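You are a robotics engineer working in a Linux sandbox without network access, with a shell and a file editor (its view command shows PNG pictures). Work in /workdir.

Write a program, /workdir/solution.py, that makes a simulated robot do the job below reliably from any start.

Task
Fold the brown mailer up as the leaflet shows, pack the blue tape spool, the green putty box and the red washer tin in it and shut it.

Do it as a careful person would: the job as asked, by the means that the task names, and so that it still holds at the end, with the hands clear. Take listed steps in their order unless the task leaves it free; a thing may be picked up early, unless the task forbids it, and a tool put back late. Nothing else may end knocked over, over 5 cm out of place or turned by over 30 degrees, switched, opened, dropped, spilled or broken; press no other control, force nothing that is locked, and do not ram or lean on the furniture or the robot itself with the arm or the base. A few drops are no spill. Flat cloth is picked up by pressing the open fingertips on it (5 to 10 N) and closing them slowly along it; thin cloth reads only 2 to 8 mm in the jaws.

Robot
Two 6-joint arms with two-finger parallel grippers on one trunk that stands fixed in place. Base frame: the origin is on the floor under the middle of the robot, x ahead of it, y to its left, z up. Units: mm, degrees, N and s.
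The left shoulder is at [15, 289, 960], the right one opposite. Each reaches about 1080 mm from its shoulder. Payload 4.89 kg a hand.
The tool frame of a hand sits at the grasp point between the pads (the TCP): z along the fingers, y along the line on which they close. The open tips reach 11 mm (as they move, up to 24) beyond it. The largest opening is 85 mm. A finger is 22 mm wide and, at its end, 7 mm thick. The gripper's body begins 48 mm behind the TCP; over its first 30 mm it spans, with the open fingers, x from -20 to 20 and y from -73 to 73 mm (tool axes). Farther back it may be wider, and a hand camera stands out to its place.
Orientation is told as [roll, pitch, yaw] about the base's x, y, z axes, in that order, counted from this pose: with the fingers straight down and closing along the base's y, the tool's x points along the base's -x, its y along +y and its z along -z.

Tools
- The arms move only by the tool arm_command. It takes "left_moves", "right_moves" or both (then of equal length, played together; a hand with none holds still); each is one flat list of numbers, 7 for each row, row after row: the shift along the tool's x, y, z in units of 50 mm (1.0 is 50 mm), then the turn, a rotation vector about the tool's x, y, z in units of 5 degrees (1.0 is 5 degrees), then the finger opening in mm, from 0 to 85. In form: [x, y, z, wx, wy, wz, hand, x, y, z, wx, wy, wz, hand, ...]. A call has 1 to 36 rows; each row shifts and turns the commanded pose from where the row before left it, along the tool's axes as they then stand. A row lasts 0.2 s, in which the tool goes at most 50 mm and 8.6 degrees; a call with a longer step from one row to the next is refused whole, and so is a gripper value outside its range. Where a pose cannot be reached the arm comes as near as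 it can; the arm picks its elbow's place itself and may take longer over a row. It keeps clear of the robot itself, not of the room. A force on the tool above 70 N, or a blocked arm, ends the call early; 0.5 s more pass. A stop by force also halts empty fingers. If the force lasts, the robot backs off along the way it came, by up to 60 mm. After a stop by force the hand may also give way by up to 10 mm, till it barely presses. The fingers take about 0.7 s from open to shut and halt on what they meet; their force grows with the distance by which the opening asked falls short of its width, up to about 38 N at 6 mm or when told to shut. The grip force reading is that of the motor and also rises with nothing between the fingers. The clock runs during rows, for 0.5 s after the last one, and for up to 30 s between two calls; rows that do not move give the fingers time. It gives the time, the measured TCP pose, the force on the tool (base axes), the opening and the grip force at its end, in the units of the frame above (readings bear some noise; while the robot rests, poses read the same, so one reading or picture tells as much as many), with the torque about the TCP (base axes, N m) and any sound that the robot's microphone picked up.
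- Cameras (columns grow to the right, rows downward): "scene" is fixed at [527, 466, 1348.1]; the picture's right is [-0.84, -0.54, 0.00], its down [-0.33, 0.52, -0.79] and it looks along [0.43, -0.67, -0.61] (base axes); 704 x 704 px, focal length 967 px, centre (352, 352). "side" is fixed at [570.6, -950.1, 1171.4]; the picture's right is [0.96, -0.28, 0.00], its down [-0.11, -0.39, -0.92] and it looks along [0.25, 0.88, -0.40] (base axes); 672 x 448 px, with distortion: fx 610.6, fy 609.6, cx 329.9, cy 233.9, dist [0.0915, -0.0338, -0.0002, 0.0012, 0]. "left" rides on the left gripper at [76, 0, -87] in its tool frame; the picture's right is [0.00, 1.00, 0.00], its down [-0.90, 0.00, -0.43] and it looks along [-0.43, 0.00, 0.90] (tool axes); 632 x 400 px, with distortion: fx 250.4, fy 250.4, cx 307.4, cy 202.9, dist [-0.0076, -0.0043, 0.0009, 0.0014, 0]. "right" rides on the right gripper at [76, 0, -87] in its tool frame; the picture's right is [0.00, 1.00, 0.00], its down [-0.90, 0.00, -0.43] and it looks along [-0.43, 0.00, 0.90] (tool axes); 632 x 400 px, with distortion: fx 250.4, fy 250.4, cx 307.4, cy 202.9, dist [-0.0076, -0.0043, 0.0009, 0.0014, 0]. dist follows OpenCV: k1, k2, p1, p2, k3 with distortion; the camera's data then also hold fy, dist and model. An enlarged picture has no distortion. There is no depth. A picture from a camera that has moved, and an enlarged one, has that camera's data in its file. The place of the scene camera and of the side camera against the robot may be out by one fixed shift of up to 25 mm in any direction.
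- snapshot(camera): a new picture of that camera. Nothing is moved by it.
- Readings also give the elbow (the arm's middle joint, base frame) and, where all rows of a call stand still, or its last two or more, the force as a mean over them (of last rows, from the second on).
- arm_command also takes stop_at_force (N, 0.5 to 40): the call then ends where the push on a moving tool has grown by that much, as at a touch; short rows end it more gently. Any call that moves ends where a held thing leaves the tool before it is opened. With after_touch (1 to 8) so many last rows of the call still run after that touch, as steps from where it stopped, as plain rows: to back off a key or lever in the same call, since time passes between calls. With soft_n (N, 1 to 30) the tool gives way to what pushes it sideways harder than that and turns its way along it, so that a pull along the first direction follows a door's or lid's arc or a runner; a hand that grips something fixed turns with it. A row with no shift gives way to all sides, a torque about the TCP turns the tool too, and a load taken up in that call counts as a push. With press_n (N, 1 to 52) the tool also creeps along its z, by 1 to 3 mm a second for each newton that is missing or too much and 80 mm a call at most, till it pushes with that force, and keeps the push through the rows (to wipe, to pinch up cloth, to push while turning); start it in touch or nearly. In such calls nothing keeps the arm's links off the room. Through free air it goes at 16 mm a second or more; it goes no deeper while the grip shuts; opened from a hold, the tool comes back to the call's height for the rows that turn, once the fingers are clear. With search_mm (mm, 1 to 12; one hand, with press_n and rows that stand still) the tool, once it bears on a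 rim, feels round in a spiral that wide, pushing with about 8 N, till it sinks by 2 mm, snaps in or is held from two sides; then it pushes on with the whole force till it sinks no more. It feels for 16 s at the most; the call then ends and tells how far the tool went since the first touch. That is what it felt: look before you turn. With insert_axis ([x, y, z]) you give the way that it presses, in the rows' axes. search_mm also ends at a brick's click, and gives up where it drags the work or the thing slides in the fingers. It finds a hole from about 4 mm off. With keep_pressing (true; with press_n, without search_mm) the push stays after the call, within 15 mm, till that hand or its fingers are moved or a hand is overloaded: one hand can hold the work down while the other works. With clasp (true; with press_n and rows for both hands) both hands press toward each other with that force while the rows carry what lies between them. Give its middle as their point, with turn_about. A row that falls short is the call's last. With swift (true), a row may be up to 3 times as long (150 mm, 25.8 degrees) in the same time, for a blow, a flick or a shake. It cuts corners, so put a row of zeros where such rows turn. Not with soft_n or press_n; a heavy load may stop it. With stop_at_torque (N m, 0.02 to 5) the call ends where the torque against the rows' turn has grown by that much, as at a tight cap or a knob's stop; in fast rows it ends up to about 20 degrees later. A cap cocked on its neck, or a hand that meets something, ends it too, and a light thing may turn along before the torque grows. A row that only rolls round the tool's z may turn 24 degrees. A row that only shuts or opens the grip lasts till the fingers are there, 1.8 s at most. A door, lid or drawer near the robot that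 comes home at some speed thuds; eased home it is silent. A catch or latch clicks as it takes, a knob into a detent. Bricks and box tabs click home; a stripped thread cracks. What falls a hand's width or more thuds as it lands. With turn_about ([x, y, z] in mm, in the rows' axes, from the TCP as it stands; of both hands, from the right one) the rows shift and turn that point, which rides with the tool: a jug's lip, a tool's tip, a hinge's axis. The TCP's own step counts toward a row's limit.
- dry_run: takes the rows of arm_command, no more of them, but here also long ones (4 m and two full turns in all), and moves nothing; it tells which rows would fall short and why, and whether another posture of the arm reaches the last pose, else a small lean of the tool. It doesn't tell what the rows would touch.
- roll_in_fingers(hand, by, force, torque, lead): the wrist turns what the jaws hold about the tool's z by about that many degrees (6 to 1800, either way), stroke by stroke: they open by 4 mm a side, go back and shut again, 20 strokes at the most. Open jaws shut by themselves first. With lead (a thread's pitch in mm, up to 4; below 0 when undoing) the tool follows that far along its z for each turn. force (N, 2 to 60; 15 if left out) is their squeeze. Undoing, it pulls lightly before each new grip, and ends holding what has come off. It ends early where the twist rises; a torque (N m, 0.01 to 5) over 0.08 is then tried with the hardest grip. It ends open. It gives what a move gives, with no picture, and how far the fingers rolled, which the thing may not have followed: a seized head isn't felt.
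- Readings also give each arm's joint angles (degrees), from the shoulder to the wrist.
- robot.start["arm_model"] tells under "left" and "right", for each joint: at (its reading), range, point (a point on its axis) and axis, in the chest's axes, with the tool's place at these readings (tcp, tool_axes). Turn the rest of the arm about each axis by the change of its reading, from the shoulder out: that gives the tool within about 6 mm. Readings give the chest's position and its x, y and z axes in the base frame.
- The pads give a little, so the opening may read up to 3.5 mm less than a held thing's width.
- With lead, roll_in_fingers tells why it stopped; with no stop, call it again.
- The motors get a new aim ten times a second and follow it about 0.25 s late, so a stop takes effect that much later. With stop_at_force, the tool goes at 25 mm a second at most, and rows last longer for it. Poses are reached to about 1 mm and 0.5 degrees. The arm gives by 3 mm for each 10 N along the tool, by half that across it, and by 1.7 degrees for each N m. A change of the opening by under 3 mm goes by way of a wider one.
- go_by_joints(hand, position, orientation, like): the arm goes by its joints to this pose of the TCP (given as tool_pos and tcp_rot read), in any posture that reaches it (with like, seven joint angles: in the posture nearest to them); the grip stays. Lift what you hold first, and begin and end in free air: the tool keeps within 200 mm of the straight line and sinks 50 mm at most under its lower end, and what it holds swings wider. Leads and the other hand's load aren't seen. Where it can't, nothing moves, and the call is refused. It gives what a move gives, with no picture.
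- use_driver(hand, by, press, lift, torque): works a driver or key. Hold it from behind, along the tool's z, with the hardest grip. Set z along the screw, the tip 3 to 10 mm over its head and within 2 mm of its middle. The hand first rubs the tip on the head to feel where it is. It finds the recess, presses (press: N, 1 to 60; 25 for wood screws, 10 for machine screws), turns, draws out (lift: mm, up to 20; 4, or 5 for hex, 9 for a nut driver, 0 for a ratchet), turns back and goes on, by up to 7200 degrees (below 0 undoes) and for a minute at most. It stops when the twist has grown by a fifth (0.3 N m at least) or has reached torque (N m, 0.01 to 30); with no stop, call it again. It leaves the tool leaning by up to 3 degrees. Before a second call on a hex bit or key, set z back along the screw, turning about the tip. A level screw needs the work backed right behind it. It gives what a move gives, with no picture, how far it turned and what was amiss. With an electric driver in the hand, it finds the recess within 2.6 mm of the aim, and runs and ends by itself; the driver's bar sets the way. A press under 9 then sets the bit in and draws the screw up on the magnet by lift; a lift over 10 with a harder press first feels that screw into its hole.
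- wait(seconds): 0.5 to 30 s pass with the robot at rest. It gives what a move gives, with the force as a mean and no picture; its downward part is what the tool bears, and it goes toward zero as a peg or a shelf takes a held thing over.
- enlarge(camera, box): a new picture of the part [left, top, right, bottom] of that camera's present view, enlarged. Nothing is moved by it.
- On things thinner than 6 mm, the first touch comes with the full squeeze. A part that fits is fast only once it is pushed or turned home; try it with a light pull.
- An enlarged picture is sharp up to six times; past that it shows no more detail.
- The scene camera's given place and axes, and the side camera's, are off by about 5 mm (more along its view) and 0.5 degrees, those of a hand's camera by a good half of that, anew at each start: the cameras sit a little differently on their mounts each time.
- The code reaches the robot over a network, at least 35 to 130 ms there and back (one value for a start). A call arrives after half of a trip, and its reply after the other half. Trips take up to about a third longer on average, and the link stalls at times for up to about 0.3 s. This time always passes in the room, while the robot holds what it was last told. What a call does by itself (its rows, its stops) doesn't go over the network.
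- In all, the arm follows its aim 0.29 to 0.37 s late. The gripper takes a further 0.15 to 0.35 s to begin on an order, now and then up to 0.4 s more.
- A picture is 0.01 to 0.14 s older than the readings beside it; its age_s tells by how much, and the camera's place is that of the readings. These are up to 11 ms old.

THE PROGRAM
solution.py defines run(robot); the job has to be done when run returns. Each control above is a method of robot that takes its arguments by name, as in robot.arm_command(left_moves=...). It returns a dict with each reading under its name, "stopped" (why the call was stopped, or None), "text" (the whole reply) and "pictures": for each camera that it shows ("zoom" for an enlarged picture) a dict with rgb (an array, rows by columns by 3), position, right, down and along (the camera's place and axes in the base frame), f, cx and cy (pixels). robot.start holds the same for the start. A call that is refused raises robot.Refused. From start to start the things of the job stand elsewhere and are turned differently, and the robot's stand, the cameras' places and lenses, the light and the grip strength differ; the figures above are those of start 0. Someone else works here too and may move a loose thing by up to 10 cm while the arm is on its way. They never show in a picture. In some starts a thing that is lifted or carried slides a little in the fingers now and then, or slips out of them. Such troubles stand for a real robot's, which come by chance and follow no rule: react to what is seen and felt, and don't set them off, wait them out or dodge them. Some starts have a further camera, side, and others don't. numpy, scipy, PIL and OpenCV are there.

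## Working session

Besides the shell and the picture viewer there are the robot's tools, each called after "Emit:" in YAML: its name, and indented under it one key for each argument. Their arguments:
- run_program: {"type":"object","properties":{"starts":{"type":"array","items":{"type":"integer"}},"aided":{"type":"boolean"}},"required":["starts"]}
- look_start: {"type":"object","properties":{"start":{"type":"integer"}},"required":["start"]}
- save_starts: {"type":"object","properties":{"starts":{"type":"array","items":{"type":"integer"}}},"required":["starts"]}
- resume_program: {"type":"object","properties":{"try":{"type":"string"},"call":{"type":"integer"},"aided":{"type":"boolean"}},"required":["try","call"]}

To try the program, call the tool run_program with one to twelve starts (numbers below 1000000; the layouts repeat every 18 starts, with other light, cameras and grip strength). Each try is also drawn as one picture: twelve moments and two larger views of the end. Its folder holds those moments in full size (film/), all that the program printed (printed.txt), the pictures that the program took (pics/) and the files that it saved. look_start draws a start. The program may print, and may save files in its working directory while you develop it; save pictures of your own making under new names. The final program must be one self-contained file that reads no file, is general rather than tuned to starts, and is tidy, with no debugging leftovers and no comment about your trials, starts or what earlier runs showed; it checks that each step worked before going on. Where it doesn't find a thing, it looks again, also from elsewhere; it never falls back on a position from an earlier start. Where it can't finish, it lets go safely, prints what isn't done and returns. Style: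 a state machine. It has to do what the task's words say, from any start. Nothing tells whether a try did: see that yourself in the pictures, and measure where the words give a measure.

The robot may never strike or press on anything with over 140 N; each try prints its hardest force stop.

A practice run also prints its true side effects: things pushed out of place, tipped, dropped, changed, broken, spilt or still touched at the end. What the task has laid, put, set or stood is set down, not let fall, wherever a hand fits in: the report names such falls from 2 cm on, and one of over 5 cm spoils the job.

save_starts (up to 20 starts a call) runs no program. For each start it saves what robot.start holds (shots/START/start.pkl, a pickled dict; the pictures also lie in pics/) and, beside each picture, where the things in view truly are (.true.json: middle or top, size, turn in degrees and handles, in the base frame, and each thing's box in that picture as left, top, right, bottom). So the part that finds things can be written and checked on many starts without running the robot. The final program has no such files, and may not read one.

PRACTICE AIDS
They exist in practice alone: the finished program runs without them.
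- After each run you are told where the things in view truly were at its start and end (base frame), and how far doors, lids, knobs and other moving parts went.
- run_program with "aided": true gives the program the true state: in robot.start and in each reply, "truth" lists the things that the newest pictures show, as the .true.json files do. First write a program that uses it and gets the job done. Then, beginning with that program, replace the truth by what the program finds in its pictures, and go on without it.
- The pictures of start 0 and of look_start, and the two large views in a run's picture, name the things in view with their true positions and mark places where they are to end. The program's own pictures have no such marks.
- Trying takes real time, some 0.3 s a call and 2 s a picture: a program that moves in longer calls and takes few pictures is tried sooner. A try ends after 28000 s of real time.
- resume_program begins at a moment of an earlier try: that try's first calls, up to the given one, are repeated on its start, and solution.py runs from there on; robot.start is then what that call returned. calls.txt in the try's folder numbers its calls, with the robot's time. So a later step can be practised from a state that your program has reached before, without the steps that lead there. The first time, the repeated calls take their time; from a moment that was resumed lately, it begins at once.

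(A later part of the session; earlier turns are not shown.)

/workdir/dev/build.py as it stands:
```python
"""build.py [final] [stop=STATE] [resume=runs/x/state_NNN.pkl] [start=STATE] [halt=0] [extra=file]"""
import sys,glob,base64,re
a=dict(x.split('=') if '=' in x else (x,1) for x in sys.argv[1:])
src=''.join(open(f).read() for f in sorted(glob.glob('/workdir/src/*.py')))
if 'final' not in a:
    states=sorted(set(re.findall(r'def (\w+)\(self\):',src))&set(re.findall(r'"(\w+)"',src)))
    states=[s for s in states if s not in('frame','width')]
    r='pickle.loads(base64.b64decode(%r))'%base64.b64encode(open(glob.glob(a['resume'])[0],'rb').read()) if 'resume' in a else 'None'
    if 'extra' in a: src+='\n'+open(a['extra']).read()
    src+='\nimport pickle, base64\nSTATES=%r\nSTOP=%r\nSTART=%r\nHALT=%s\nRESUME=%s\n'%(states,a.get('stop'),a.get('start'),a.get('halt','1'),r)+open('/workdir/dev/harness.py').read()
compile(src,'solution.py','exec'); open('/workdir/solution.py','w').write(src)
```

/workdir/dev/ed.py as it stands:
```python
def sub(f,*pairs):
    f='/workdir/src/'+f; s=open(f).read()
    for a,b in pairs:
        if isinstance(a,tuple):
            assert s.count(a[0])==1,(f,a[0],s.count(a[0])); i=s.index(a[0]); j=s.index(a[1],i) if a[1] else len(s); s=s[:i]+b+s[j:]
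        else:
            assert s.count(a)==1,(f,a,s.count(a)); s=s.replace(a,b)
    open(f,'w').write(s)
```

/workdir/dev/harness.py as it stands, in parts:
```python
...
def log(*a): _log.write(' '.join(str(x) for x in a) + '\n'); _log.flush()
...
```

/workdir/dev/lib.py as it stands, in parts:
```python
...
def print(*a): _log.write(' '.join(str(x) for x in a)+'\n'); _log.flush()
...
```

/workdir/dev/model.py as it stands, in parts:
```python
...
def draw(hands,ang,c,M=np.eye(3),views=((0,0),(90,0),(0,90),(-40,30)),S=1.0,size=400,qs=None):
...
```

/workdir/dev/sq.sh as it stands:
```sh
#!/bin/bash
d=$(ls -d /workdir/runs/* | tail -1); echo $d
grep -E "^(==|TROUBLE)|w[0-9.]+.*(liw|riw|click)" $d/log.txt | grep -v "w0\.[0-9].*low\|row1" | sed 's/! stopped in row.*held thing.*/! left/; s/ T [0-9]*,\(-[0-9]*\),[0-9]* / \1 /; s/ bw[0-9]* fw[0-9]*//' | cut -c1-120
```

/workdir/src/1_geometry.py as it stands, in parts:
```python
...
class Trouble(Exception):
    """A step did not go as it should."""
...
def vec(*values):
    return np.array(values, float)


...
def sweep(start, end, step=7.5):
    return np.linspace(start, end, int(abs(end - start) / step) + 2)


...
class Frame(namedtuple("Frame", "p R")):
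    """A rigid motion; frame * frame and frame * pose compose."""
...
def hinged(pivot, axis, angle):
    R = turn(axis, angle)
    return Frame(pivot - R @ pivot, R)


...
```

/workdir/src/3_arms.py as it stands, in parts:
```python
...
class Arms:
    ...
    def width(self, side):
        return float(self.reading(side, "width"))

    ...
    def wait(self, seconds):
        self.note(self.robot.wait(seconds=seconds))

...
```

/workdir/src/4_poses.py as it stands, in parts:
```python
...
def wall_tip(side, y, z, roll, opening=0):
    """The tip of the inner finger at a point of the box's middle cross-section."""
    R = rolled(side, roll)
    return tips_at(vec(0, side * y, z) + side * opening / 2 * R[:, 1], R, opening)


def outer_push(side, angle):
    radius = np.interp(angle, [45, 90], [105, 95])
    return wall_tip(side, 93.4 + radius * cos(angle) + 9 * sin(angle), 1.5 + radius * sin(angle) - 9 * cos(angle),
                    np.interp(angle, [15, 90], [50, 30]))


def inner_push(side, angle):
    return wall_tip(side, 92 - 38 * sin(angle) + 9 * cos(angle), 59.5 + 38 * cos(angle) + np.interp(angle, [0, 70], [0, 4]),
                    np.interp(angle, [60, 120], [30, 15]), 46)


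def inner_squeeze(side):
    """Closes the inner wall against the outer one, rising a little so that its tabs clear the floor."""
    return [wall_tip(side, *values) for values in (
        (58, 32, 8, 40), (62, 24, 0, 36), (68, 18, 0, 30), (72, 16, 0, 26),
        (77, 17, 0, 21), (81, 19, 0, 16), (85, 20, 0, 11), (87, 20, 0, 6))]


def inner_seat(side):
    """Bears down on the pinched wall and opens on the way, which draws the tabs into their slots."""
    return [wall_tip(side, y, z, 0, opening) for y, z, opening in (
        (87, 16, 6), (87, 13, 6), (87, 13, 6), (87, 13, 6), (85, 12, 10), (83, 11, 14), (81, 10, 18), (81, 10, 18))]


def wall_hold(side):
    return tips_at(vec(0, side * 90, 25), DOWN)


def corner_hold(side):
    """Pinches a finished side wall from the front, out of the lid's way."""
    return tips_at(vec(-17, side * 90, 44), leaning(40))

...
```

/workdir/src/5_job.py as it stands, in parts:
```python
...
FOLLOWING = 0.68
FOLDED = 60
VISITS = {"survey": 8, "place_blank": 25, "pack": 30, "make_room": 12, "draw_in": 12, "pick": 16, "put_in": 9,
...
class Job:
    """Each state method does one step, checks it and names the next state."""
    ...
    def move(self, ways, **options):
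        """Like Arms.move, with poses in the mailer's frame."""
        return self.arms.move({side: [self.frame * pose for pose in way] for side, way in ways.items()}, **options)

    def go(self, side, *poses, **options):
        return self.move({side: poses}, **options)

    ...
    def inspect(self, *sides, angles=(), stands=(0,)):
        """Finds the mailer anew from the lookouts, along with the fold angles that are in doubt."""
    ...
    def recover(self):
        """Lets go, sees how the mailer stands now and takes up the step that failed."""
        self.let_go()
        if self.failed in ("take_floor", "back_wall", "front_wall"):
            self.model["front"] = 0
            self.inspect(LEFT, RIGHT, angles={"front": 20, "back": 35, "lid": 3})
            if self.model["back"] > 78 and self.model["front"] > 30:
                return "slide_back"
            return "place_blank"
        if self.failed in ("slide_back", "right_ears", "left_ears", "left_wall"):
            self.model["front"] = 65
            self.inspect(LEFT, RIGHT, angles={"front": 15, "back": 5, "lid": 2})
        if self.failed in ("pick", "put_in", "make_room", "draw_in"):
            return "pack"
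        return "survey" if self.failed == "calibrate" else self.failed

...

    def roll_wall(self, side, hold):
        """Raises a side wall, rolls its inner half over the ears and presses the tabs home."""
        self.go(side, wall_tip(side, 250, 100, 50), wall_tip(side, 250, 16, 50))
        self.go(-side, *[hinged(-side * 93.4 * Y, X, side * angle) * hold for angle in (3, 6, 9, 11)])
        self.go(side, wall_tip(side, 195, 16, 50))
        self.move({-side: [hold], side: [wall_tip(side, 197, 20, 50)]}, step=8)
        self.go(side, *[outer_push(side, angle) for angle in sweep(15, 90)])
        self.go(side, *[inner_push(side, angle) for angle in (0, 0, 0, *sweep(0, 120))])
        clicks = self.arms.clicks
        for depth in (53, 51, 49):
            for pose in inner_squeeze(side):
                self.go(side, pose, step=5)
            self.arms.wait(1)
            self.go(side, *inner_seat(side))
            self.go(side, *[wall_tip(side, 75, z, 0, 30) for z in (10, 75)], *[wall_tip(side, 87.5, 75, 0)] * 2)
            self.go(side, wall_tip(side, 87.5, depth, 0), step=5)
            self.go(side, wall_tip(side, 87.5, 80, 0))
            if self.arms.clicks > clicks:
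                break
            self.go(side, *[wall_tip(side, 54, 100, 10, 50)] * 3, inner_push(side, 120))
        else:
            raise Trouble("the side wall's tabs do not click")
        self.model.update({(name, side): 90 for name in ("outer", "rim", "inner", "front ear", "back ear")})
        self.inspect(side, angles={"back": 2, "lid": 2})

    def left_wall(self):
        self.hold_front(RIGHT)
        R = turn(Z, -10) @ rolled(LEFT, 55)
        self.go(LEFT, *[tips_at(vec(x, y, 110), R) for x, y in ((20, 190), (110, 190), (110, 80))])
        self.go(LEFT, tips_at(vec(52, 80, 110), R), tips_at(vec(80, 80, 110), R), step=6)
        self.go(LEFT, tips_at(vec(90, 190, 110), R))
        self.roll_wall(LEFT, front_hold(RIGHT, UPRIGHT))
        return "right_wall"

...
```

```bash
cd /workdir; grep -A12 "liw101 lwt78" runs/053_start74/log.txt | cut -c1-140; grep " fit" runs/052_start74/log.txt; echo; for d in runs/051_*; do sed -n '/== left_wall/,/== pack/p' $d/log.txt | grep " fit" | grep -o "err.*" | tr '\n' ' '; echo; done
```

```text
  . 130 l[691,-76,752] F[-1,-1,-1] w18.3 T 693,-161,723 y1 t1 bw86 fw87 liw101 lwt78
  . 131 l[691,-78,818] F[0,0,0] w0.0 g16 T 693,-161,723 y1 t1 bw86 fw88 liw100 lwt79
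  . 132 l[691,-79,804] F[-4,1,14] w0.0 g16 T 693,-162,722 y1 t1 bw86 fw88 ! heard: click, click
  . 133 l[690,-80,824] F[0,0,-1] w0.0 g17 T 693,-161,723 y1 t1 bw86 fw87
  . 134 l[680,49,960] F[0,0,-1] w85.3 T 693,-161,723 y1 t1 bw86 fw87
 fit 135 l q0.65 x=693.9 y=-161.2 yaw=0.7 back=84.0 lid=2.3 err [ 0.9 -0.2 -0.3]
== right_wall call 135 t 291.4 T 693,-161,723 y1 t1 bw86 fw87
  . 136 l[693,-71,850] F[1,0,0] w30.4 T 693,-161,723 y1 t1 bw86 fw87
  . 137 l[693,-71,768] F[0,1,0] w9.7 g22 T 693,-161,723 y1 t1 bw86 fw87
  . 138 r[638,-238,836] F[0,0,0] w24.2 T 693,-162,723 y1 t1 bw86 fw85
  . 139 r[687,-377,960] F[-1,0,-1] w84.8 T 693,-162,723 y1 t1 bw86 fw84
 fit 140 r q0.76 x=692.5 y=-160.5 yaw=0.6 back=83.7 lid=2.4 front=85.9 err [-0.5  1.5 -0.4]
  . 141 r[699,-426,751] F[0,0,0] w0.0 g18 T 693,-162,723 y1 t1 bw86 fw84
 fit 133 l q0.66 x=693.9 y=-164.0 yaw=0.3 back=84.4 lid=2.8 err [ 0.9 -0.   0.3]
 fit 138 r q0.78 x=692.7 y=-163.5 yaw=0.5 back=84.3 lid=2.6 front=85.5 err [-0.3  0.5  0.5]
 fit 159 r q0.69 x=690.1 y=-162.9 yaw=0.5 back=83.9 lid=2.7 err [-0.9  0.1  0.5]

err [-1.6 -0.5 -0.7] err [-1.4  0.5  0.4] err [-2.   0.3  0.4] 
err [1.1 0.  0.3] err [0.4 0.3 0.2] err [-1.   0.3  0.2] 
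err [-0.6 -0.2 -0.5] err [-0.5 -0.8  0.5] err [-0.8 -1.1  0.4] 
err [-0.7 -0.5 -0.6] err [ 0.5 -0.1 -0.4] err [-2.5  0.4 -0.1] 
err [-0.9  1.3 -0.4] err [-0.8  1.3 -0.4] err [-1.1  1.  -0.2] err [-2.2  0.7 -0. ] 
err [-20.1  -0.5  -0.6] err [1.2 0.3 0.2] err [-10.3  -0.6   2.8] err [ 0.6  0.2 -0.2] err [-11.7  -2.2   3.8] err [0.5 0.1 0.3] 
err [1.  1.3 0.3] err [-0.2  1.1  0.1] err [-2.2 -0.5  0.3] 
err [ 0.5  0.  -0.2] err [-0.9 -0.8  0.1] err [-2.  -0.9 -0.1] 
err [ 0.6  0.5 -0.3] err [-0.   0.4 -0. ] err [-2.5 -0.3 -0.3] 
err [ 0.9 -0.3  0.6] err [ 0.9  0.1 -0.3] err [-3.2 -0.9 -0. ] 
err [-1.2 -1.8  0.1] err [-1.2 -0.6  0.2] err [-4.2 -0.5 -0.4] 
err [-0.2 -0.6  0.3] err [-2.6  0.1  0.4] err [-3.4 -1.1  0.4] 
```

```bash
cd /workdir/dev; cat > /tmp/e.py <<'E'
from ed import sub
sub('4_poses.py',
(('def inner_squeeze(side):','def wall_hold'),'''def inner_squeeze(side):
    """Closes the inner wall against the outer one, rising a little so that its tabs clear the floor."""
    return [wall_tip(side, *values) for values in (
        (58, 32, 8, 40), (62, 20, 0, 36), (66, 9, 0, 32), (70, 10, 0, 28), (74, 13, 0, 24),
        (78, 15, 0, 20), (82, 16, 0, 15), (85, 16, 0, 11), (87, 16, 0, 6))]


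def inner_seat(side):
    """Bears down on the pinched wall and opens on the way, which draws the tabs into their slots."""
    return [wall_tip(side, y, z, 0, opening) for y, z, opening in (
        (87, 12, 6), (87, 9, 6), (87, 9, 6), (87, 9, 6), (85, 8, 10), (83, 7, 14), (81, 7, 18), (81, 7, 18))]


def wall_catch(side):
    """Takes a rolled wall between wide jaws again and raises it, however far it has sprung open."""
    return [wall_tip(side, *values) for values in (
        (150, 150, 45, 85), (125, 85, 45, 85), (95, 76, 45, 85), (50, 76, 35, 85), (34, 70, 25, 70))]


'''))
sub('5_job.py',
('FOLDED = 60','FOLDED = 45'),
(('    def roll_wall(self, side, hold):','    def left_wall'),'''    def raise_wall(self, side, hold):
        """Tips the mailer to get under a flat side wall, raises it and turns its inner half over the ears."""
        self.go(side, wall_tip(side, 250, 100, 50), wall_tip(side, 250, 16, 50))
        self.go(-side, *[hinged(-side * 93.4 * Y, X, side * angle) * hold for angle in (3, 6, 9, 11)])
        self.go(side, wall_tip(side, 195, 16, 50))
        self.move({-side: [hold], side: [wall_tip(side, 197, 20, 50)]}, step=8)
        self.go(side, *[outer_push(side, angle) for angle in sweep(15, 90)])
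        self.go(side, *[inner_push(side, angle) for angle in (0, 0, 0, *sweep(0, 120))])
        self.model.update({("outer", side): 45, ("rim", side): 60, ("inner", side): 50})

    def lock_wall(self, side):
        """Squeezes the two halves of a side wall together and presses on its rim; tells whether the tabs clicked."""
        clicks = self.arms.clicks
        for seconds in (1, 3, 5):
            for pose in inner_squeeze(side):
                self.go(side, pose, step=5)
            self.arms.wait(seconds)
            if self.arms.width(side) < 12.5:
                break
        self.go(side, *inner_seat(side))
        self.go(side, *[wall_tip(side, 75, z, 0, 30) for z in (10, 85)], *[wall_tip(side, 87.5, 85, 0)] * 2)
        if not self.go(side, wall_tip(side, 87.5, 69, 0), step=5, touch=2):
            self.go(side, wall_tip(side, 87.5, 52.5, 0), step=5)
        self.go(side, wall_tip(side, 87.5, 85, 0))
        return self.arms.clicks > clicks

    def roll_wall(self, side, hold):
        for _ in range(3):
            if self.model["outer", side] == 0:
                self.raise_wall(side, hold)
            else:
                self.go(side, *wall_catch(side), inner_push(side, 120), step=15)
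            if self.lock_wall(side):
                break
        else:
            raise Trouble("the side wall's tabs do not click")
        self.model.update({(name, side): 90 for name in ("outer", "rim", "inner", "front ear", "back ear")})
        self.inspect(side, angles={"back": 2, "lid": 2})

'''),
('("slide_back", "right_ears", "left_ears", "left_wall"):','("slide_back", "right_ears", "left_ears", "left_wall", "right_wall"):'))
E
PYTHONPATH=. python3 /tmp/e.py; cd ..
cat > dev/x_sq.py <<'E'
_lw = Job.lock_wall; _sq = inner_squeeze; _tries = []
def _lw2(self, side):
    if side not in _tries:
        _tries.append(side)
        for pose in _sq(side)[:4]: self.go(side, pose, step=5)
        self.go(side, *[wall_tip(side, 70, z, 0, 40) for z in (10, 85)], *[wall_tip(side, 87.5, 85, 0)] * 2)
        if not self.go(side, wall_tip(side, 87.5, 69, 0), step=5, touch=2):
            self.go(side, wall_tip(side, 87.5, 52.5, 0), step=5)
        self.go(side, wall_tip(side, 87.5, 85, 0))
        return False
    return _lw(self, side)
Job.lock_wall = _lw2
E
python3 dev/build.py resume=runs/051_start74/state_109.pkl stop=pack extra=dev/x_sq.py
```

```text
(no output)
```

Emit:
resume_program:
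  try: "051_start74"
  call: 109
  aided: true

```text
start 74: the program ran to its end; ended at 395 s after 88 calls; force stops 0; side effects: kit box front is still touched; kit box left front ear is still touched; kit box left side is still touched; picture: runs/054_start74/film.png
truly, at the start (base frame, mm): brown mailer middle [761.0, -304.0, 721.0], turned -73.0 degrees; blue tape spool middle [881.0, 124.0, 728.0], turned 109.0 degrees; brown mailer inside top [765.0, -303.0, 723.0], turned -73.0 degrees; green putty box middle [912.0, -446.0, 729.0], turned -89.0 degrees; red washer tin middle [869.0, -60.0, 728.0], turned 1.0 degrees; brown mailer front wall middle [682.0, -327.0, 721.0], turned to 0.0 degrees (shut 90.0, open 0.0); brown mailer right front ear middle [715.0, -436.0, 721.0], turned to -0.0 degrees (shut 90.0, open 0.0); brown mailer left front ear middle [650.0, -218.0, 721.0], turned to -0.0 degrees (shut 90.0, open 0.0); brown mailer left inner wall middle [708.0, -125.0, 721.0], turned to 0.0 degrees (shut 90.0, open 0.0); brown mailer left wall top middle [717.0, -155.0, 721.0], turned to 0.0 degrees (shut 90.0, open 0.0); brown mailer right outer wall middle [796.0, -421.0, 721.0], turned to -0.0 degrees (shut 90.0, open 0.0); brown mailer left outer wall middle [726.0, -186.0, 721.0], turned to -0.0 degrees (shut 90.0, open 0.0); brown mailer right wall top middle [805.0, -452.0, 721.0], turned to 0.0 degrees (shut 90.0, open 0.0)
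truly, at the end (base frame, mm): brown mailer middle [695.0, -151.0, 754.0], turned -90.0 degrees; blue tape spool middle [881.0, 124.0, 728.0], turned 109.0 degrees; brown mailer inside top [699.0, -151.0, 755.0], turned -90.0 degrees; green putty box middle [912.0, -446.0, 729.0], turned -89.0 degrees; red washer tin middle [869.0, -60.0, 728.0], turned 1.0 degrees; brown mailer left inner wall middle [696.0, -67.0, 817.0], turned to 115.1 degrees (shut 90.0, open 0.0); brown mailer left wall top middle [697.0, -66.0, 844.0], turned to 68.3 degrees (shut 90.0, open 0.0); brown mailer left outer wall middle [696.0, -63.0, 814.0], turned to 71.4 degrees (shut 90.0, open 0.0); brown mailer left front ear middle [663.0, -78.0, 812.0], turned to 96.3 degrees (shut 90.0, open 0.0); brown mailer left back ear middle [732.0, -79.0, 811.0], turned to 97.9 degrees (shut 90.0, open 0.0); brown mailer right front ear middle [662.0, -247.0, 754.0], turned to 87.0 degrees (shut 90.0, open 0.0); brown mailer front wall middle [639.0, -160.0, 783.0], turned to 84.5 degrees (shut 90.0, open 0.0); brown mailer right outer wall middle [695.0, -268.0, 724.0], turned to 18.8 degrees (shut 90.0, open 0.0); brown mailer right back ear middle [732.0, -246.0, 753.0], turned to 88.0 degrees (shut 90.0, open 0.0); brown mailer left lid wing middle [775.0, -88.0, 888.0], turned to -1.1 degrees (shut 90.0, open 0.0); brown mailer right wall top middle [695.0, -300.0, 724.0], turned to 0.7 degrees (shut 90.0, open 0.0)
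truly, parts that move: brown mailer front wall turns from 90 (shut) to 0 (open) degrees: 0 at the start, 0 to 91.7 on the way, 84.5 at the end; brown mailer right front ear turns from 90 (shut) to 0 (open) degrees: -0 at the start, -0 to 87.5 on the way, 87 at the end; brown mailer left front ear turns from 90 (shut) to 0 (open) degrees: -0 at the start, -0 to 125.8 on the way, 96.3 at the end; brown mailer left inner wall turns from 90 (shut) to 0 (open) degrees: 0 at the start, 0 to 121.9 on the way, 115.1 at the end; brown mailer left wall top turns from 90 (shut) to 0 (open) degrees: 0 at the start, -3.7 to 99.3 on the way, 68.3 at the end; brown mailer right outer wall turns from 90 (shut) to 0 (open) degrees: -0 at the start, -0 to 21 on the way, 18.8 at the end; brown mailer left outer wall turns from 90 (shut) to 0 (open) degrees: -0 at the start, -0 to 90.7 on the way, 71.4 at the end; brown mailer right wall top turns from 90 (shut) to 0 (open) degrees: 0 at the start, 0 to 0.7 on the way, 0.7 at the end
```

```bash
cd /workdir; dev/sq.sh | awk 'NR>6' | head -70
```

```text
  . 122 l[693,-80,754] F[0,-4,1] w29.0 -163 y1 t0 liw62 lwt98
  . 128 l[693,-82,775] F[-3,2,8] w54.1 g21 -165 y0 t0 liw111 low74 lwt9
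  . 129 l[693,-88,773] F[-3,-7,18] w53.6 g21 -165 y0 t0 lbe104 liw112 low81 lwt8
  . 130 l[694,-86,762] F[-2,-10,18] w53.4 g18 -163 y0 t0 lbe100 liw116 low81 lwt7
  . 131 l[694,-84,761] F[-1,-12,13] w52.7 g17 -162 y0 t0 lbe98 liw117 low81 lwt7
  . 132 l[693,-83,761] F[-1,-12,7] w52.7 g16 -161 y1 t0 lbe95 liw117 low81 lwt6
  . 133 l[692,-81,761] F[-2,-14,2] w52.7 g17 -159 y1 t0 liw118 low80 lwt6
  . 134 l[692,-80,761] F[-2,-17,2] w52.7 g16 -158 y1 t0 liw118 low80 lwt6
  . 135 l[691,-80,762] F[-2,-18,1] w52.7 g17 -157 y2 t0 liw118 low80 lwt6
  . 136 l[691,-80,761] F[-3,-17,2] w52.7 g17 -157 y2 t0 liw118 low80 lwt6
  . 137 l[691,-80,761] F[-2,-17,2] w52.7 g17 r[638,-205,771] F[2,16,0] w3.2 g17 -157 y2 t0 liw118 low80 lwt6
  . 138 l[693,-82,770] F[0,-3,1] w52.2 g21 -161 y1 t2 liw122 low76
  . 139 l[694,-84,766] F[-1,-2,5] w52.9 g21 -163 y0 t1 lbe98 lfe99 liw120 low77
  . 140 l[694,-85,761] F[-3,-8,14] w52.9 g20 -163 y0 t0 lfe102 liw121 low79
  . 141 l[694,-84,760] F[-3,-11,10] w52.9 g19 -163 y0 t0 lfe100 liw121 low79
  . 142 l[693,-82,760] F[-4,-12,5] w52.9 g20 -161 y1 t0 lfe99 liw121 low79
  . 143 l[693,-80,761] F[-2,-14,2] w52.9 g20 -159 y1 t0 liw121 low79
  . 144 l[692,-79,762] F[-2,-16,1] w52.9 g20 -158 y1 t0 liw121 low78
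  . 145 l[692,-79,762] F[-3,-17,1] w52.9 g20 -158 y1 t0 liw121 low78
  . 146 l[692,-79,762] F[-3,-16,1] w52.9 g20 -158 y1 t0 liw121 low78
  . 147 l[692,-78,762] F[-3,-17,1] w52.9 g21 r[638,-205,770] F[2,16,0] w2.9 g17 -158 y1 t0 liw120 low78
  . 148 l[693,-81,770] F[0,2,0] w52.9 g20 -162 y1 t2 liw121 low72 lwt-4
  . 149 l[694,-85,765] F[-1,-2,3] w53.7 g20 -163 y0 t1 lfe111 liw120 low78
  . 150 l[693,-84,760] F[-1,-4,12] w56.0 g18 -163 y0 t0 lfe108 liw121 low78
  . 151 l[693,-82,759] F[0,-7,8] w56.9 g16 -163 y0 t0 lfe104 liw120 low76
  . 152 l[693,-80,759] F[-1,-9,4] w56.9 g17 -162 y1 t0 lfe103 liw119 low76
  . 153 l[692,-78,760] F[0,-12,2] w56.3 g17 -160 y1 t0 lfe98 liw118 low75
  . 154 l[692,-78,761] F[2,-11,2] w56.3 g18 -160 y1 t0 liw117 low74
  . 155 l[692,-77,761] F[0,-12,1] w56.2 g19 -159 y1 t0 liw117 low74
  . 156 l[692,-77,761] F[0,-11,1] w56.2 g19 -159 y1 t0 liw116 low74
  . 157 l[692,-77,761] F[0,-12,0] w56.2 g19 r[638,-207,770] F[1,11,1] w2.8 g17 -159 y1 t0 liw116 low74
  . 158 l[692,-77,757] F[-1,-11,8] w59.4 g14 -160 y1 t0 liw113 low74 lwt6
  . 159 l[690,-77,825] F[-1,-4,-8] w54.8 g20 -155 y2 t20 lbe85 liw117 low55 row20
  . 162 l[692,-77,827] F[0,-5,-8] w54.4 g19 -154 y1 t21 lbe85 liw122 low54 lwt-3 row21
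  . 165 l[696,-79,765] F[4,12,4] w38.7 -154 y-1 t7 lbe112 lfe113 liw112 lwt71 row9
  . 166 l[696,-78,756] F[4,9,7] w37.7 g13 -154 y0 t5 lbe117 lfe123 liw114 lwt70 row9
  . 167 l[695,-77,756] F[4,6,6] w36.1 g18 -153 y0 t5 lbe115 lfe121 liw113 lwt70 row9
  . 168 l[695,-74,759] F[3,7,3] w33.3 g18 -152 y0 t6 lbe113 lfe116 liw113 lwt70 row9
  . 169 l[694,-73,760] F[3,8,3] w29.7 g19 -152 y0 t6 lbe113 lfe113 liw112 lwt71 row9
  . 170 l[694,-72,760] F[2,6,2] w28.8 g18 -152 y0 t6 lbe112 lfe113 liw112 lwt71 row9
  . 171 l[694,-70,761] F[3,6,2] w26.7 g17 -151 y0 t6 lbe112 lfe112 liw112 lwt71 row9
  . 172 l[694,-70,761] F[3,6,2] w26.7 g17 -151 y0 t6 lbe112 lfe112 liw112 lwt71 row9
  . 173 l[694,-70,761] F[3,5,2] w26.7 g17 r[637,-212,769] F[-4,-6,-2] w3.1 g17 -151 y0 t6 lbe112 lfe112 liw112 lwt71 row
  . 174 l[695,-77,771] F[3,11,-3] w42.3 -153 y0 t7 lbe107 lfe108 liw111 low80 lwt73 row9
  . 175 l[694,-79,763] F[4,10,2] w39.0 -154 y0 t7 lbe112 lfe115 liw113 lwt71 row9
  . 176 l[695,-79,756] F[1,10,6] w36.8 g11 -155 y0 t5 lbe115 lfe123 liw114 lwt70 row9
  . 177 l[695,-77,756] F[3,9,6] w33.8 g13 -154 y0 t5 lbe113 lfe120 liw114 lwt70 row9
  . 178 l[695,-74,758] F[2,8,3] w29.7 g12 -154 y0 t6 lbe113 lfe115 liw113 lwt70 row9
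  . 179 l[695,-73,760] F[3,8,4] w26.8 g17 -153 y0 t6 lbe112 lfe113 liw113 lwt71 row9
  . 180 l[694,-71,761] F[4,7,2] w25.8 g18 -153 y0 t6 lbe112 lfe113 liw112 lwt71 row9
  . 181 l[695,-70,761] F[4,5,0] w25.8 g18 -152 y0 t6 lbe112 lfe112 liw112 lwt71 row9
  . 182 l[694,-70,761] F[3,6,0] w25.7 g18 -152 y0 t6 lbe111 lfe112 liw112 lwt71 row9
  . 183 l[694,-70,760] F[2,6,0] w25.3 g20 r[638,-212,770] F[-3,-6,0] w3.0 g17 -152 y0 t6 lbe111 lfe112 liw113 lwt71 row9
  . 184 l[694,-78,770] F[4,10,-3] w42.1 -154 y0 t6 lbe107 lfe108 liw111 low80 lwt73 row9
  . 185 l[695,-79,763] F[2,8,2] w38.0 -154 y0 t6 lbe112 lfe116 liw113 lwt70 row9
  . 186 l[694,-78,754] F[3,9,2] w34.6 -155 y0 t6 lbe118 lfe126 liw114 lwt69 row9
  . 187 l[694,-76,755] F[2,8,1] w30.5 -155 y0 t6 lbe114 lfe122 liw114 lwt69 row9
  . 188 l[694,-74,756] F[2,9,0] w25.9 -155 y0 t6 lbe114 lfe118 liw114 lwt70 row9
  . 189 l[694,-72,758] F[3,7,-2] w24.8 g12 -154 y0 t6 lbe112 lfe116 liw114 lwt70 row9
  . 190 l[694,-71,759] F[4,7,-3] w24.5 g19 -153 y0 t6 lbe111 lfe114 liw114 lwt70 row9
  . 191 l[694,-70,759] F[4,4,-2] w24.5 g19 -152 y1 t6 lbe111 lfe114 liw114 lwt70 row9
  . 192 l[694,-70,759] F[3,4,-2] w24.5 g19 -153 y0 t6 lbe111 lfe114 liw114 lwt70 row9
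  . 193 l[694,-70,759] F[3,5,-2] w24.5 g19 r[638,-212,771] F[-3,-4,2] w3.2 g17 -153 y0 t6 lbe111 lfe114 liw114 lwt70 row
  . 194 l[694,-71,753] F[2,6,5] w24.5 g14 -155 y0 t6 lbe111 lfe115 liw114 lwt70 row9
TROUBLE left_wall the side wall's tabs do not click
```

```bash
cd /workdir; grep -E "^  \. 12[2-8] " runs/054_start74/log.txt | cut -c1-130; cd dev; cat > /tmp/v.py <<'E'
import glob,model as m
exec(''.join(open(f).read() for f in sorted(glob.glob('/workdir/src/[1-4]*.py'))))
c=vec(690,-165,720); ims=[]
def W(p): return tuple(Frame(c,np.eye(3))*p)
for pose,a in zip(wall_catch(1)[1:]+[inner_push(1,120)],[(42,57,40),(42,57,40),(75,57,40),(88,57,40),(89,90,30)]):
    ims.append(m.draw({'left':W(pose)},dict(bw=88,fw=89,lfe=90,lbe=90,rfe=90,rbe=90,low=a[0],lwt=a[1],liw=a[2]),c+vec(0,0,0),views=((0,0),),size=400)[100:,:280])
cv2.imwrite('/workdir/m.png',np.hstack(ims))
E
PYTHONPATH=. python3 /tmp/v.py
```

```text
  . 122 l[693,-80,754] F[0,-4,1] w29.0 T 693,-163,722 y1 t0 bw87 fw88 liw62 lwt98
  . 123 l[692,-75,829] F[0,0,1] w0.0 g17 T 693,-164,722 y1 t1 bw87 fw88 liw33 low53 lwt59
  . 124 l[693,-76,813] F[0,0,0] w0.0 g16 T 693,-164,722 y1 t0 bw87 fw88 liw38 low51 lwt71
  . 125 l[692,-76,805] F[-5,2,17] w0.0 g17 T 693,-164,722 y0 t0 bw87 fw89 liw43 low49 lwt75
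  . 126 l[694,-75,830] F[0,1,0] w0.0 g16 T 693,-164,722 y0 t1 bw87 fw88 liw34 low50 lwt61
  . 127 l[693,-81,779] F[1,2,-1] w56.5 g17 T 693,-165,722 y0 t0 bw86 fw88 low72 lwt21
  . 128 l[693,-82,775] F[-3,2,8] w54.1 g21 T 693,-165,722 y0 t0 bw86 fw89 liw111 low74 lwt9Traceback (most recent call last):
  File "/tmp/v.py", line 1, in <module>
    import glob,model as m
  File "/workdir/dev/model.py", line 2, in <module>
    import pickle, numpy as np, cv2
ModuleNotFoundError: No module named 'cv2'
```

View /workdir/m.png

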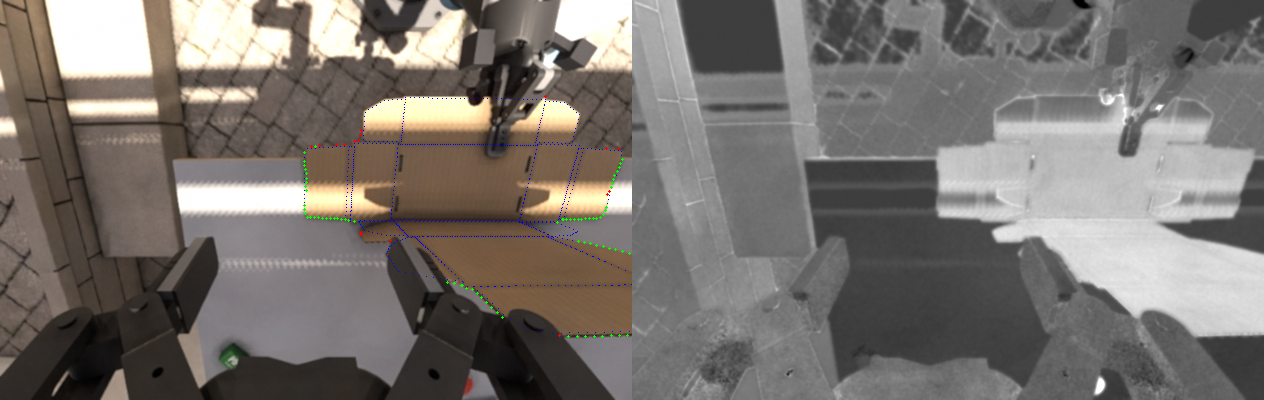

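```bash
cd /workdir/dev; cat > /tmp/e.py <<'E'
from ed import sub
sub('4_poses.py',
('(150, 150, 45, 85), (125, 85, 45, 85), (95, 76, 45, 85), (50, 76, 35, 85), (34, 70, 25, 70))]','(150, 150, 50, 85), (115, 84, 50, 85), (75, 98, 50, 85), (42, 104, 50, 85), (35, 72, 25, 68))]'))
E
PYTHONPATH=.:$PYTHONPATH python3 /tmp/e.py; sed -i 's/\[(42,57,40),(42,57,40),(75,57,40),(88,57,40),(89,90,30)\]/[(50,60,34),(52,60,34),(88,60,34),(88,60,34),(89,90,30)]/' /tmp/v.py; PYTHONPATH=.:$PYTHONPATH python3 /tmp/v.py; cd ..; python3 dev/build.py resume=runs/051_start74/state_109.pkl stop=pack extra=dev/x_sq.py
```

```text
(no output)
```

View /workdir/m.png

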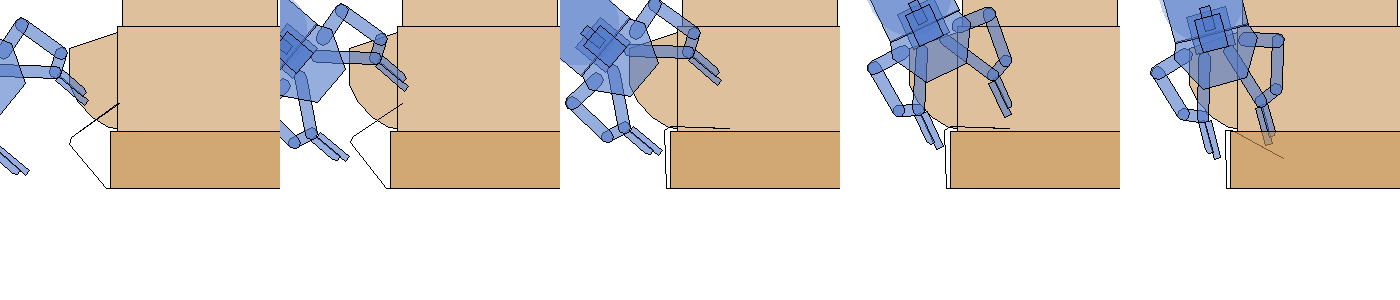

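Emit:
resume_program:
  try: "051_start74"
  call: 109
  aided: true

```text
start 74: the program ran to its end; ended at 379 s after 72 calls; force stops 0; side effects: none; picture: runs/055_start74/film.png
truly, at the start (base frame, mm): brown mailer middle [761.0, -304.0, 721.0], turned -73.0 degrees; blue tape spool middle [881.0, 124.0, 728.0], turned 109.0 degrees; brown mailer inside top [765.0, -303.0, 723.0], turned -73.0 degrees; green putty box middle [912.0, -446.0, 729.0], turned -89.0 degrees; red washer tin middle [869.0, -60.0, 728.0], turned 1.0 degrees; brown mailer front wall middle [682.0, -327.0, 721.0], turned to 0.0 degrees (shut 90.0, open 0.0); brown mailer right front ear middle [715.0, -436.0, 721.0], turned to -0.0 degrees (shut 90.0, open 0.0); brown mailer left front ear middle [650.0, -218.0, 721.0], turned to -0.0 degrees (shut 90.0, open 0.0); brown mailer left inner wall middle [708.0, -125.0, 721.0], turned to 0.0 degrees (shut 90.0, open 0.0); brown mailer left wall top middle [717.0, -155.0, 721.0], turned to 0.0 degrees (shut 90.0, open 0.0); brown mailer right outer wall middle [796.0, -421.0, 721.0], turned to -0.0 degrees (shut 90.0, open 0.0); brown mailer left outer wall middle [726.0, -186.0, 721.0], turned to -0.0 degrees (shut 90.0, open 0.0); brown mailer right wall top middle [805.0, -452.0, 721.0], turned to 0.0 degrees (shut 90.0, open 0.0)
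truly, at the end (base frame, mm): brown mailer middle [693.0, -163.0, 721.0], turned -90.0 degrees; blue tape spool middle [881.0, 124.0, 728.0], turned 109.0 degrees; brown mailer inside top [697.0, -163.0, 723.0], turned -90.0 degrees; green putty box middle [912.0, -446.0, 729.0], turned -89.0 degrees; red washer tin middle [869.0, -60.0, 728.0], turned 1.0 degrees; brown mailer left wall top middle [692.0, -73.0, 780.0], turned to 84.8 degrees (shut 90.0, open 0.0); brown mailer left lid wing middle [753.0, -59.0, 832.0], turned to 0.1 degrees (shut 90.0, open 0.0); brown mailer left inner wall middle [692.0, -76.0, 752.0], turned to 94.4 degrees (shut 90.0, open 0.0); brown mailer left outer wall middle [692.0, -69.0, 751.0], turned to 89.5 degrees (shut 90.0, open 0.0); brown mailer left front ear middle [658.0, -73.0, 752.0], turned to 89.4 degrees (shut 90.0, open 0.0); brown mailer left back ear middle [724.0, -72.0, 751.0], turned to 89.4 degrees (shut 90.0, open 0.0); brown mailer lid middle [754.0, -162.0, 832.0], turned to 0.6 degrees (shut 90.0, open 0.0); brown mailer tuck flap middle [758.0, -162.0, 909.0], turned to -0.0 degrees (shut 90.0, open 0.0); brown mailer back wall middle [749.0, -162.0, 751.0], turned to 86.2 degrees (shut 90.0, open 0.0); brown mailer front wall middle [636.0, -163.0, 750.0], turned to 83.4 degrees (shut 90.0, open 0.0); brown mailer right lid wing middle [754.0, -266.0, 832.0], turned to 1.0 degrees (shut 90.0, open 0.0)
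truly, parts that move: brown mailer front wall turns from 90 (shut) to 0 (open) degrees: 0 at the start, 0 to 89 on the way, 83.4 at the end; brown mailer right front ear turns from 90 (shut) to 0 (open) degrees: -0 at the start, -0 to 90 on the way, 89.4 at the end; brown mailer left front ear turns from 90 (shut) to 0 (open) degrees: -0 at the start, -0 to 90 on the way, 89.4 at the end; brown mailer left inner wall turns from 90 (shut) to 0 (open) degrees: 0 at the start, 0 to 109.2 on the way, 94.4 at the end; brown mailer left wall top turns from 90 (shut) to 0 (open) degrees: 0 at the start, -0.2 to 99.3 on the way, 84.8 at the end; brown mailer right outer wall turns from 90 (shut) to 0 (open) degrees: -0 at the start, -0 to 90.4 on the way, 89.5 at the end; brown mailer left outer wall turns from 90 (shut) to 0 (open) degrees: -0 at the start, -0 to 90.4 on the way, 89.5 at the end; brown mailer right wall top turns from 90 (shut) to 0 (open) degrees: 0 at the start, 0 to 90.1 on the way, 83.7 at the end
```

```bash
cd /workdir; dev/sq.sh | awk 'NR>6' | head -48
```

```text
  . 122 l[693,-80,753] F[0,-4,0] w29.0 -163 y1 t0 liw62 lwt98
  . 127 l[693,-81,779] F[0,0,0] w46.9 -164 y0 t0 liw42 low84 lwt80
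  . 128 l[693,-82,771] F[-1,-1,1] w40.7 -164 y0 t0 liw59 lwt79
  . 129 l[694,-83,762] F[-1,-2,0] w36.5 -164 y1 t0 liw56 lwt95
  . 130 l[694,-81,752] F[0,-1,2] w32.4 -164 y1 t0 liw62 lwt98
  . 131 l[693,-80,754] F[0,-3,0] w29.2 -163 y1 t0 liw63 lwt98
  . 132 l[693,-79,756] F[-1,-5,0] w26.4 -161 y1 t1 liw66 lwt95
  . 133 l[693,-76,758] F[-1,-6,-1] w22.3 -160 y1 t1 liw80 lwt86
  . 134 l[692,-74,760] F[-1,-6,-1] w17.1 -161 y1 t1 liw96 lwt75
  . 135 l[693,-73,760] F[-1,-6,0] w14.2 -161 y1 t1 liw104 lwt71
  . 136 l[693,-73,759] F[0,-3,-1] w9.6 -162 y1 t1 liw109 lwt71
  . 137 l[693,-73,759] F[0,-3,-1] w9.6 r[639,-210,771] F[0,3,2] w3.4 g17 -163 y1 t1 liw109 lwt71
  . 138 l[694,-73,751] F[0,-1,0] w18.0 -164 y1 t0 liw101 lwt78
  . 139 l[695,-77,829] F[0,0,0] w0.2 g18 -164 y0 t0 liw101 lwt78
  . 140 l[694,-76,812] F[1,0,0] w0.2 g18 -164 y0 t0 liw100 lwt79
  . 141 l[693,-76,805] F[-4,0,15] w0.2 g12 -164 y0 t0 liw95 lwt86 ! heard: click, click
== right_wall call 144 t 308.1 -164 y0 t0 lwt86
  . 146 l[693,-74,770] F[0,0,0] w9.5 g23 -164 y0 t0 liw94 lwt86
  . 147 r[637,-239,832] F[1,0,0] w24.1 -164 y0 t0 liw94
  . 148 r[685,-379,959] F[0,0,1] w84.8 -164 y0 t0 liw94
  . 150 r[694,-432,751] F[-1,-1,-1] w0.0 g18 -164 y0 t0 liw94
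  . 151 l[693,-64,770] F[-1,0,0] w9.5 g22 -161 y0 t11 liw95 lwt86
  . 152 r[694,-377,752] F[0,0,0] w0.0 g18 -161 y0 t11 liw95 lwt86
  . 154 r[694,-277,837] F[0,0,0] w0.0 g18 -163 y0 t0 liw95 lwt86 riw6 row84 rwt7
  . 155 r[694,-245,779] F[-1,0,2] w46.5 -163 y0 t0 liw95 lwt86 riw27
  . 156 r[693,-244,771] F[1,1,2] w40.4 -163 y0 t0 liw95 lwt86 riw45
  . 157 r[693,-242,761] F[0,2,-1] w36.4 -164 y0 t0 liw95 lwt86 riw59
  . 158 r[693,-245,752] F[0,1,2] w32.9 -163 y0 t0 liw95 lwt86 riw68
  . 159 r[694,-247,753] F[0,1,0] w43.2 -163 y1 t0 liw95 lwt86 riw65
  . 160 r[694,-251,828] F[0,-1,3] w8.5 g22 -163 y0 t0 liw95 lwt86 riw34 row52 rwt53
  . 161 r[694,-251,820] F[1,-1,2] w8.1 g22 -162 y0 t0 liw95 lwt86 riw34 row45 rwt66 ! stopped in row 4 (right hand): the
  . 162 r[694,-250,828] F[1,-2,1] w7.3 g21 -162 y0 t0 liw95 lwt86 riw32 row51 rwt57
  . 163 r[694,-245,779] F[-1,1,1] w45.9 -163 y0 t0 liw95 lwt86 riw48 row84 rwt74
  . 164 r[693,-244,770] F[0,3,0] w42.6 -163 y0 t0 liw95 lwt86 riw67 row86 rwt70
  . 165 r[693,-243,762] F[0,1,0] w36.9 -163 y0 t0 liw95 lwt86 riw66 rwt83
  . 166 r[694,-246,752] F[0,2,0] w32.9 -163 y0 t0 liw95 lwt86 riw70
  . 167 r[693,-248,753] F[0,1,0] w28.5 -163 y0 t0 liw95 lwt86 riw74
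  . 168 r[693,-249,755] F[0,5,-1] w25.4 -165 y0 t0 liw95 lwt86 riw76
  . 169 r[694,-250,757] F[-1,5,-1] w21.4 -165 y0 t1 liw95 lwt86 riw84 rwt83
  . 170 r[693,-252,759] F[0,5,-1] w16.0 -164 y0 t1 liw95 lwt86 riw102 rwt72
  . 171 r[693,-253,759] F[0,3,0] w12.8 -165 y0 t1 liw95 lwt86 riw106 rwt70
  . 172 r[694,-253,759] F[0,2,-1] w9.4 -163 y0 t1 liw95 lwt86 riw110 rwt70
  . 173 l[693,-73,770] F[0,-2,1] w9.5 g22 r[694,-253,759] F[0,2,0] w9.4 -163 y0 t1 liw95 lwt86 riw110 rwt70
  . 174 r[694,-254,750] F[-1,0,0] w18.0 -163 y0 t0 liw95 lwt86 riw105 rwt74
  . 175 r[694,-252,829] F[0,0,1] w0.0 g18 -163 y0 t0 liw95 lwt86 riw105 rwt74
  . 176 r[693,-252,812] F[1,0,0] w0.0 g18 -163 y0 t0 liw95 lwt86 riw105 rwt74
  . 177 r[693,-251,805] F[-5,0,18] w0.0 g12 -163 y1 t0 liw95 lwt86 riw96 rwt85 ! heard: click, click
  . 178 r[693,-251,828] F[-1,0,0] w0.0 g18 -163 y0 t0 liw95 lwt86 riw96 rwt84
```

```bash
cd /workdir/dev; cat > /tmp/e.py <<'E'
from ed import sub
sub('5_job.py',
('''        if not self.go(side, wall_tip(side, 87.5, 69, 0), step=5, touch=2):
            self.go(side, wall_tip(side, 87.5, 52.5, 0), step=5)
''','''        self.go(side, wall_tip(side, 87.5, 52.5, 0), step=5)
'''))
E
PYTHONPATH=.:$PYTHONPATH python3 /tmp/e.py
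cat > t28.py <<'E'
import glob,re,sys,numpy as np
for d in sorted(sum([glob.glob(f'/workdir/runs/{p}*') for p in sys.argv[1:]],[])):
    st='';last=None;it={};out=[];lp=None
    for l in open(d+'/log.txt'):
        if l.startswith('=='): st=l.split()[1]
        m=re.search(r' T (-?\d+),(-?\d+),\d+ y(-?\d+)',l)
        if m:
            p=np.array([int(m[1]),int(m[2]),int(m[3])])
            hand=re.search(r'\. (\d+) .*?F\[(-?\d+),(-?\d+),(-?\d+)\]',l)
            if last is not None and np.linalg.norm(p[:2]-last[:2])>18 and st not in('slide_back',) and not(st=='place_blank' and hand and int(hand[4])>3): out.append(f'{st}@{hand[1] if hand else ""} box {p-last}')
            last=p
        m=re.search(r' see (\d+) . (\w+) .*true \[(.*?)\]',l)
        if m:
            p=np.array(eval(m[3]))
            if m[2] in it and np.linalg.norm(p-it[m[2]])>15 and (abs(p[0]-last[0])>60 or abs(p[1]-last[1])>95): out.append(f'{st}@{m[1]} {m[2]} {p-it[m[2]]}')
            it[m[2]]=p
    if out: print(d[-11:],*out)
E
python3 t28.py 044 045 050 051
```

```text
044_start19 pick@178 blue [-52.  25.   0.]
044_start27 pick@167 blue [ 30. -73.   0.] pick@197 blue [-46.  15.   0.] pack@213 blue [-260. -109.    0.]
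044_start31 place_blank@39 box [-17  -6   5] pick@256 red [-137.   63.    0.]
044_start32 pack@277 green [-150.  102.    0.] tidy@303 box [  1 -23   0]
045_start36 pick@227 red [-158.   62.    0.] pack@243 red [-57. -12.   0.]
045_start40 pick@185 green [ 48. -37.   0.]
045_start41 pick@206 green [-40. -18.   0.] pick@217 green [-40.  -3.   0.]
045_start44 calibrate@52 green [ 57. -48.   0.]
045_start47 place_blank@12 box [-93 -19  -1]
045_start51 pick@230 red [-141.   42.    0.]
045_start52 pick@228 red [-177.   68.    0.]
050_start43 pick@211 green [  3. -25.   0.]
050_start55 pick@179 blue [-69.  36.   0.]
050_start67 pick@264 red [-140.   61.    0.]
050_start68 place_blank@57 box [-27   2 -20]
050_start72 pack@191 green [-139.   67.    0.] pick@272 red [-179.   70.    0.]
051_start66 pick@199 green [-26. -53.   0.]
051_start71 pick@209 blue [-34.  65.   0.]
051_start73 place_blank@13 box [-56  77  -4] pick@205 blue [-64.  32.   0.]
051_start74 place_blank@12 box [-60  48  -8] recover@164 box [21 -2  3] recover@228 box [18  1  3] recover@290 box [20  1  1]
051_start76 pick@208 green [-39. -31.   0.] pick@219 green [-39. -44.   0.] pick@230 green [-40.  -2.   0.] pick@241 green [-39.  -3.   0.]
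051_start77 pick@214 green [-39. -16.   0.] pick@225 green [-39.  -2.   0.]
051_start83 pick@208 green [43.  6.  0.] pick@212 green [56.  7.  0.]
051_start87 pick@268 red [-138.   39.    0.]
```

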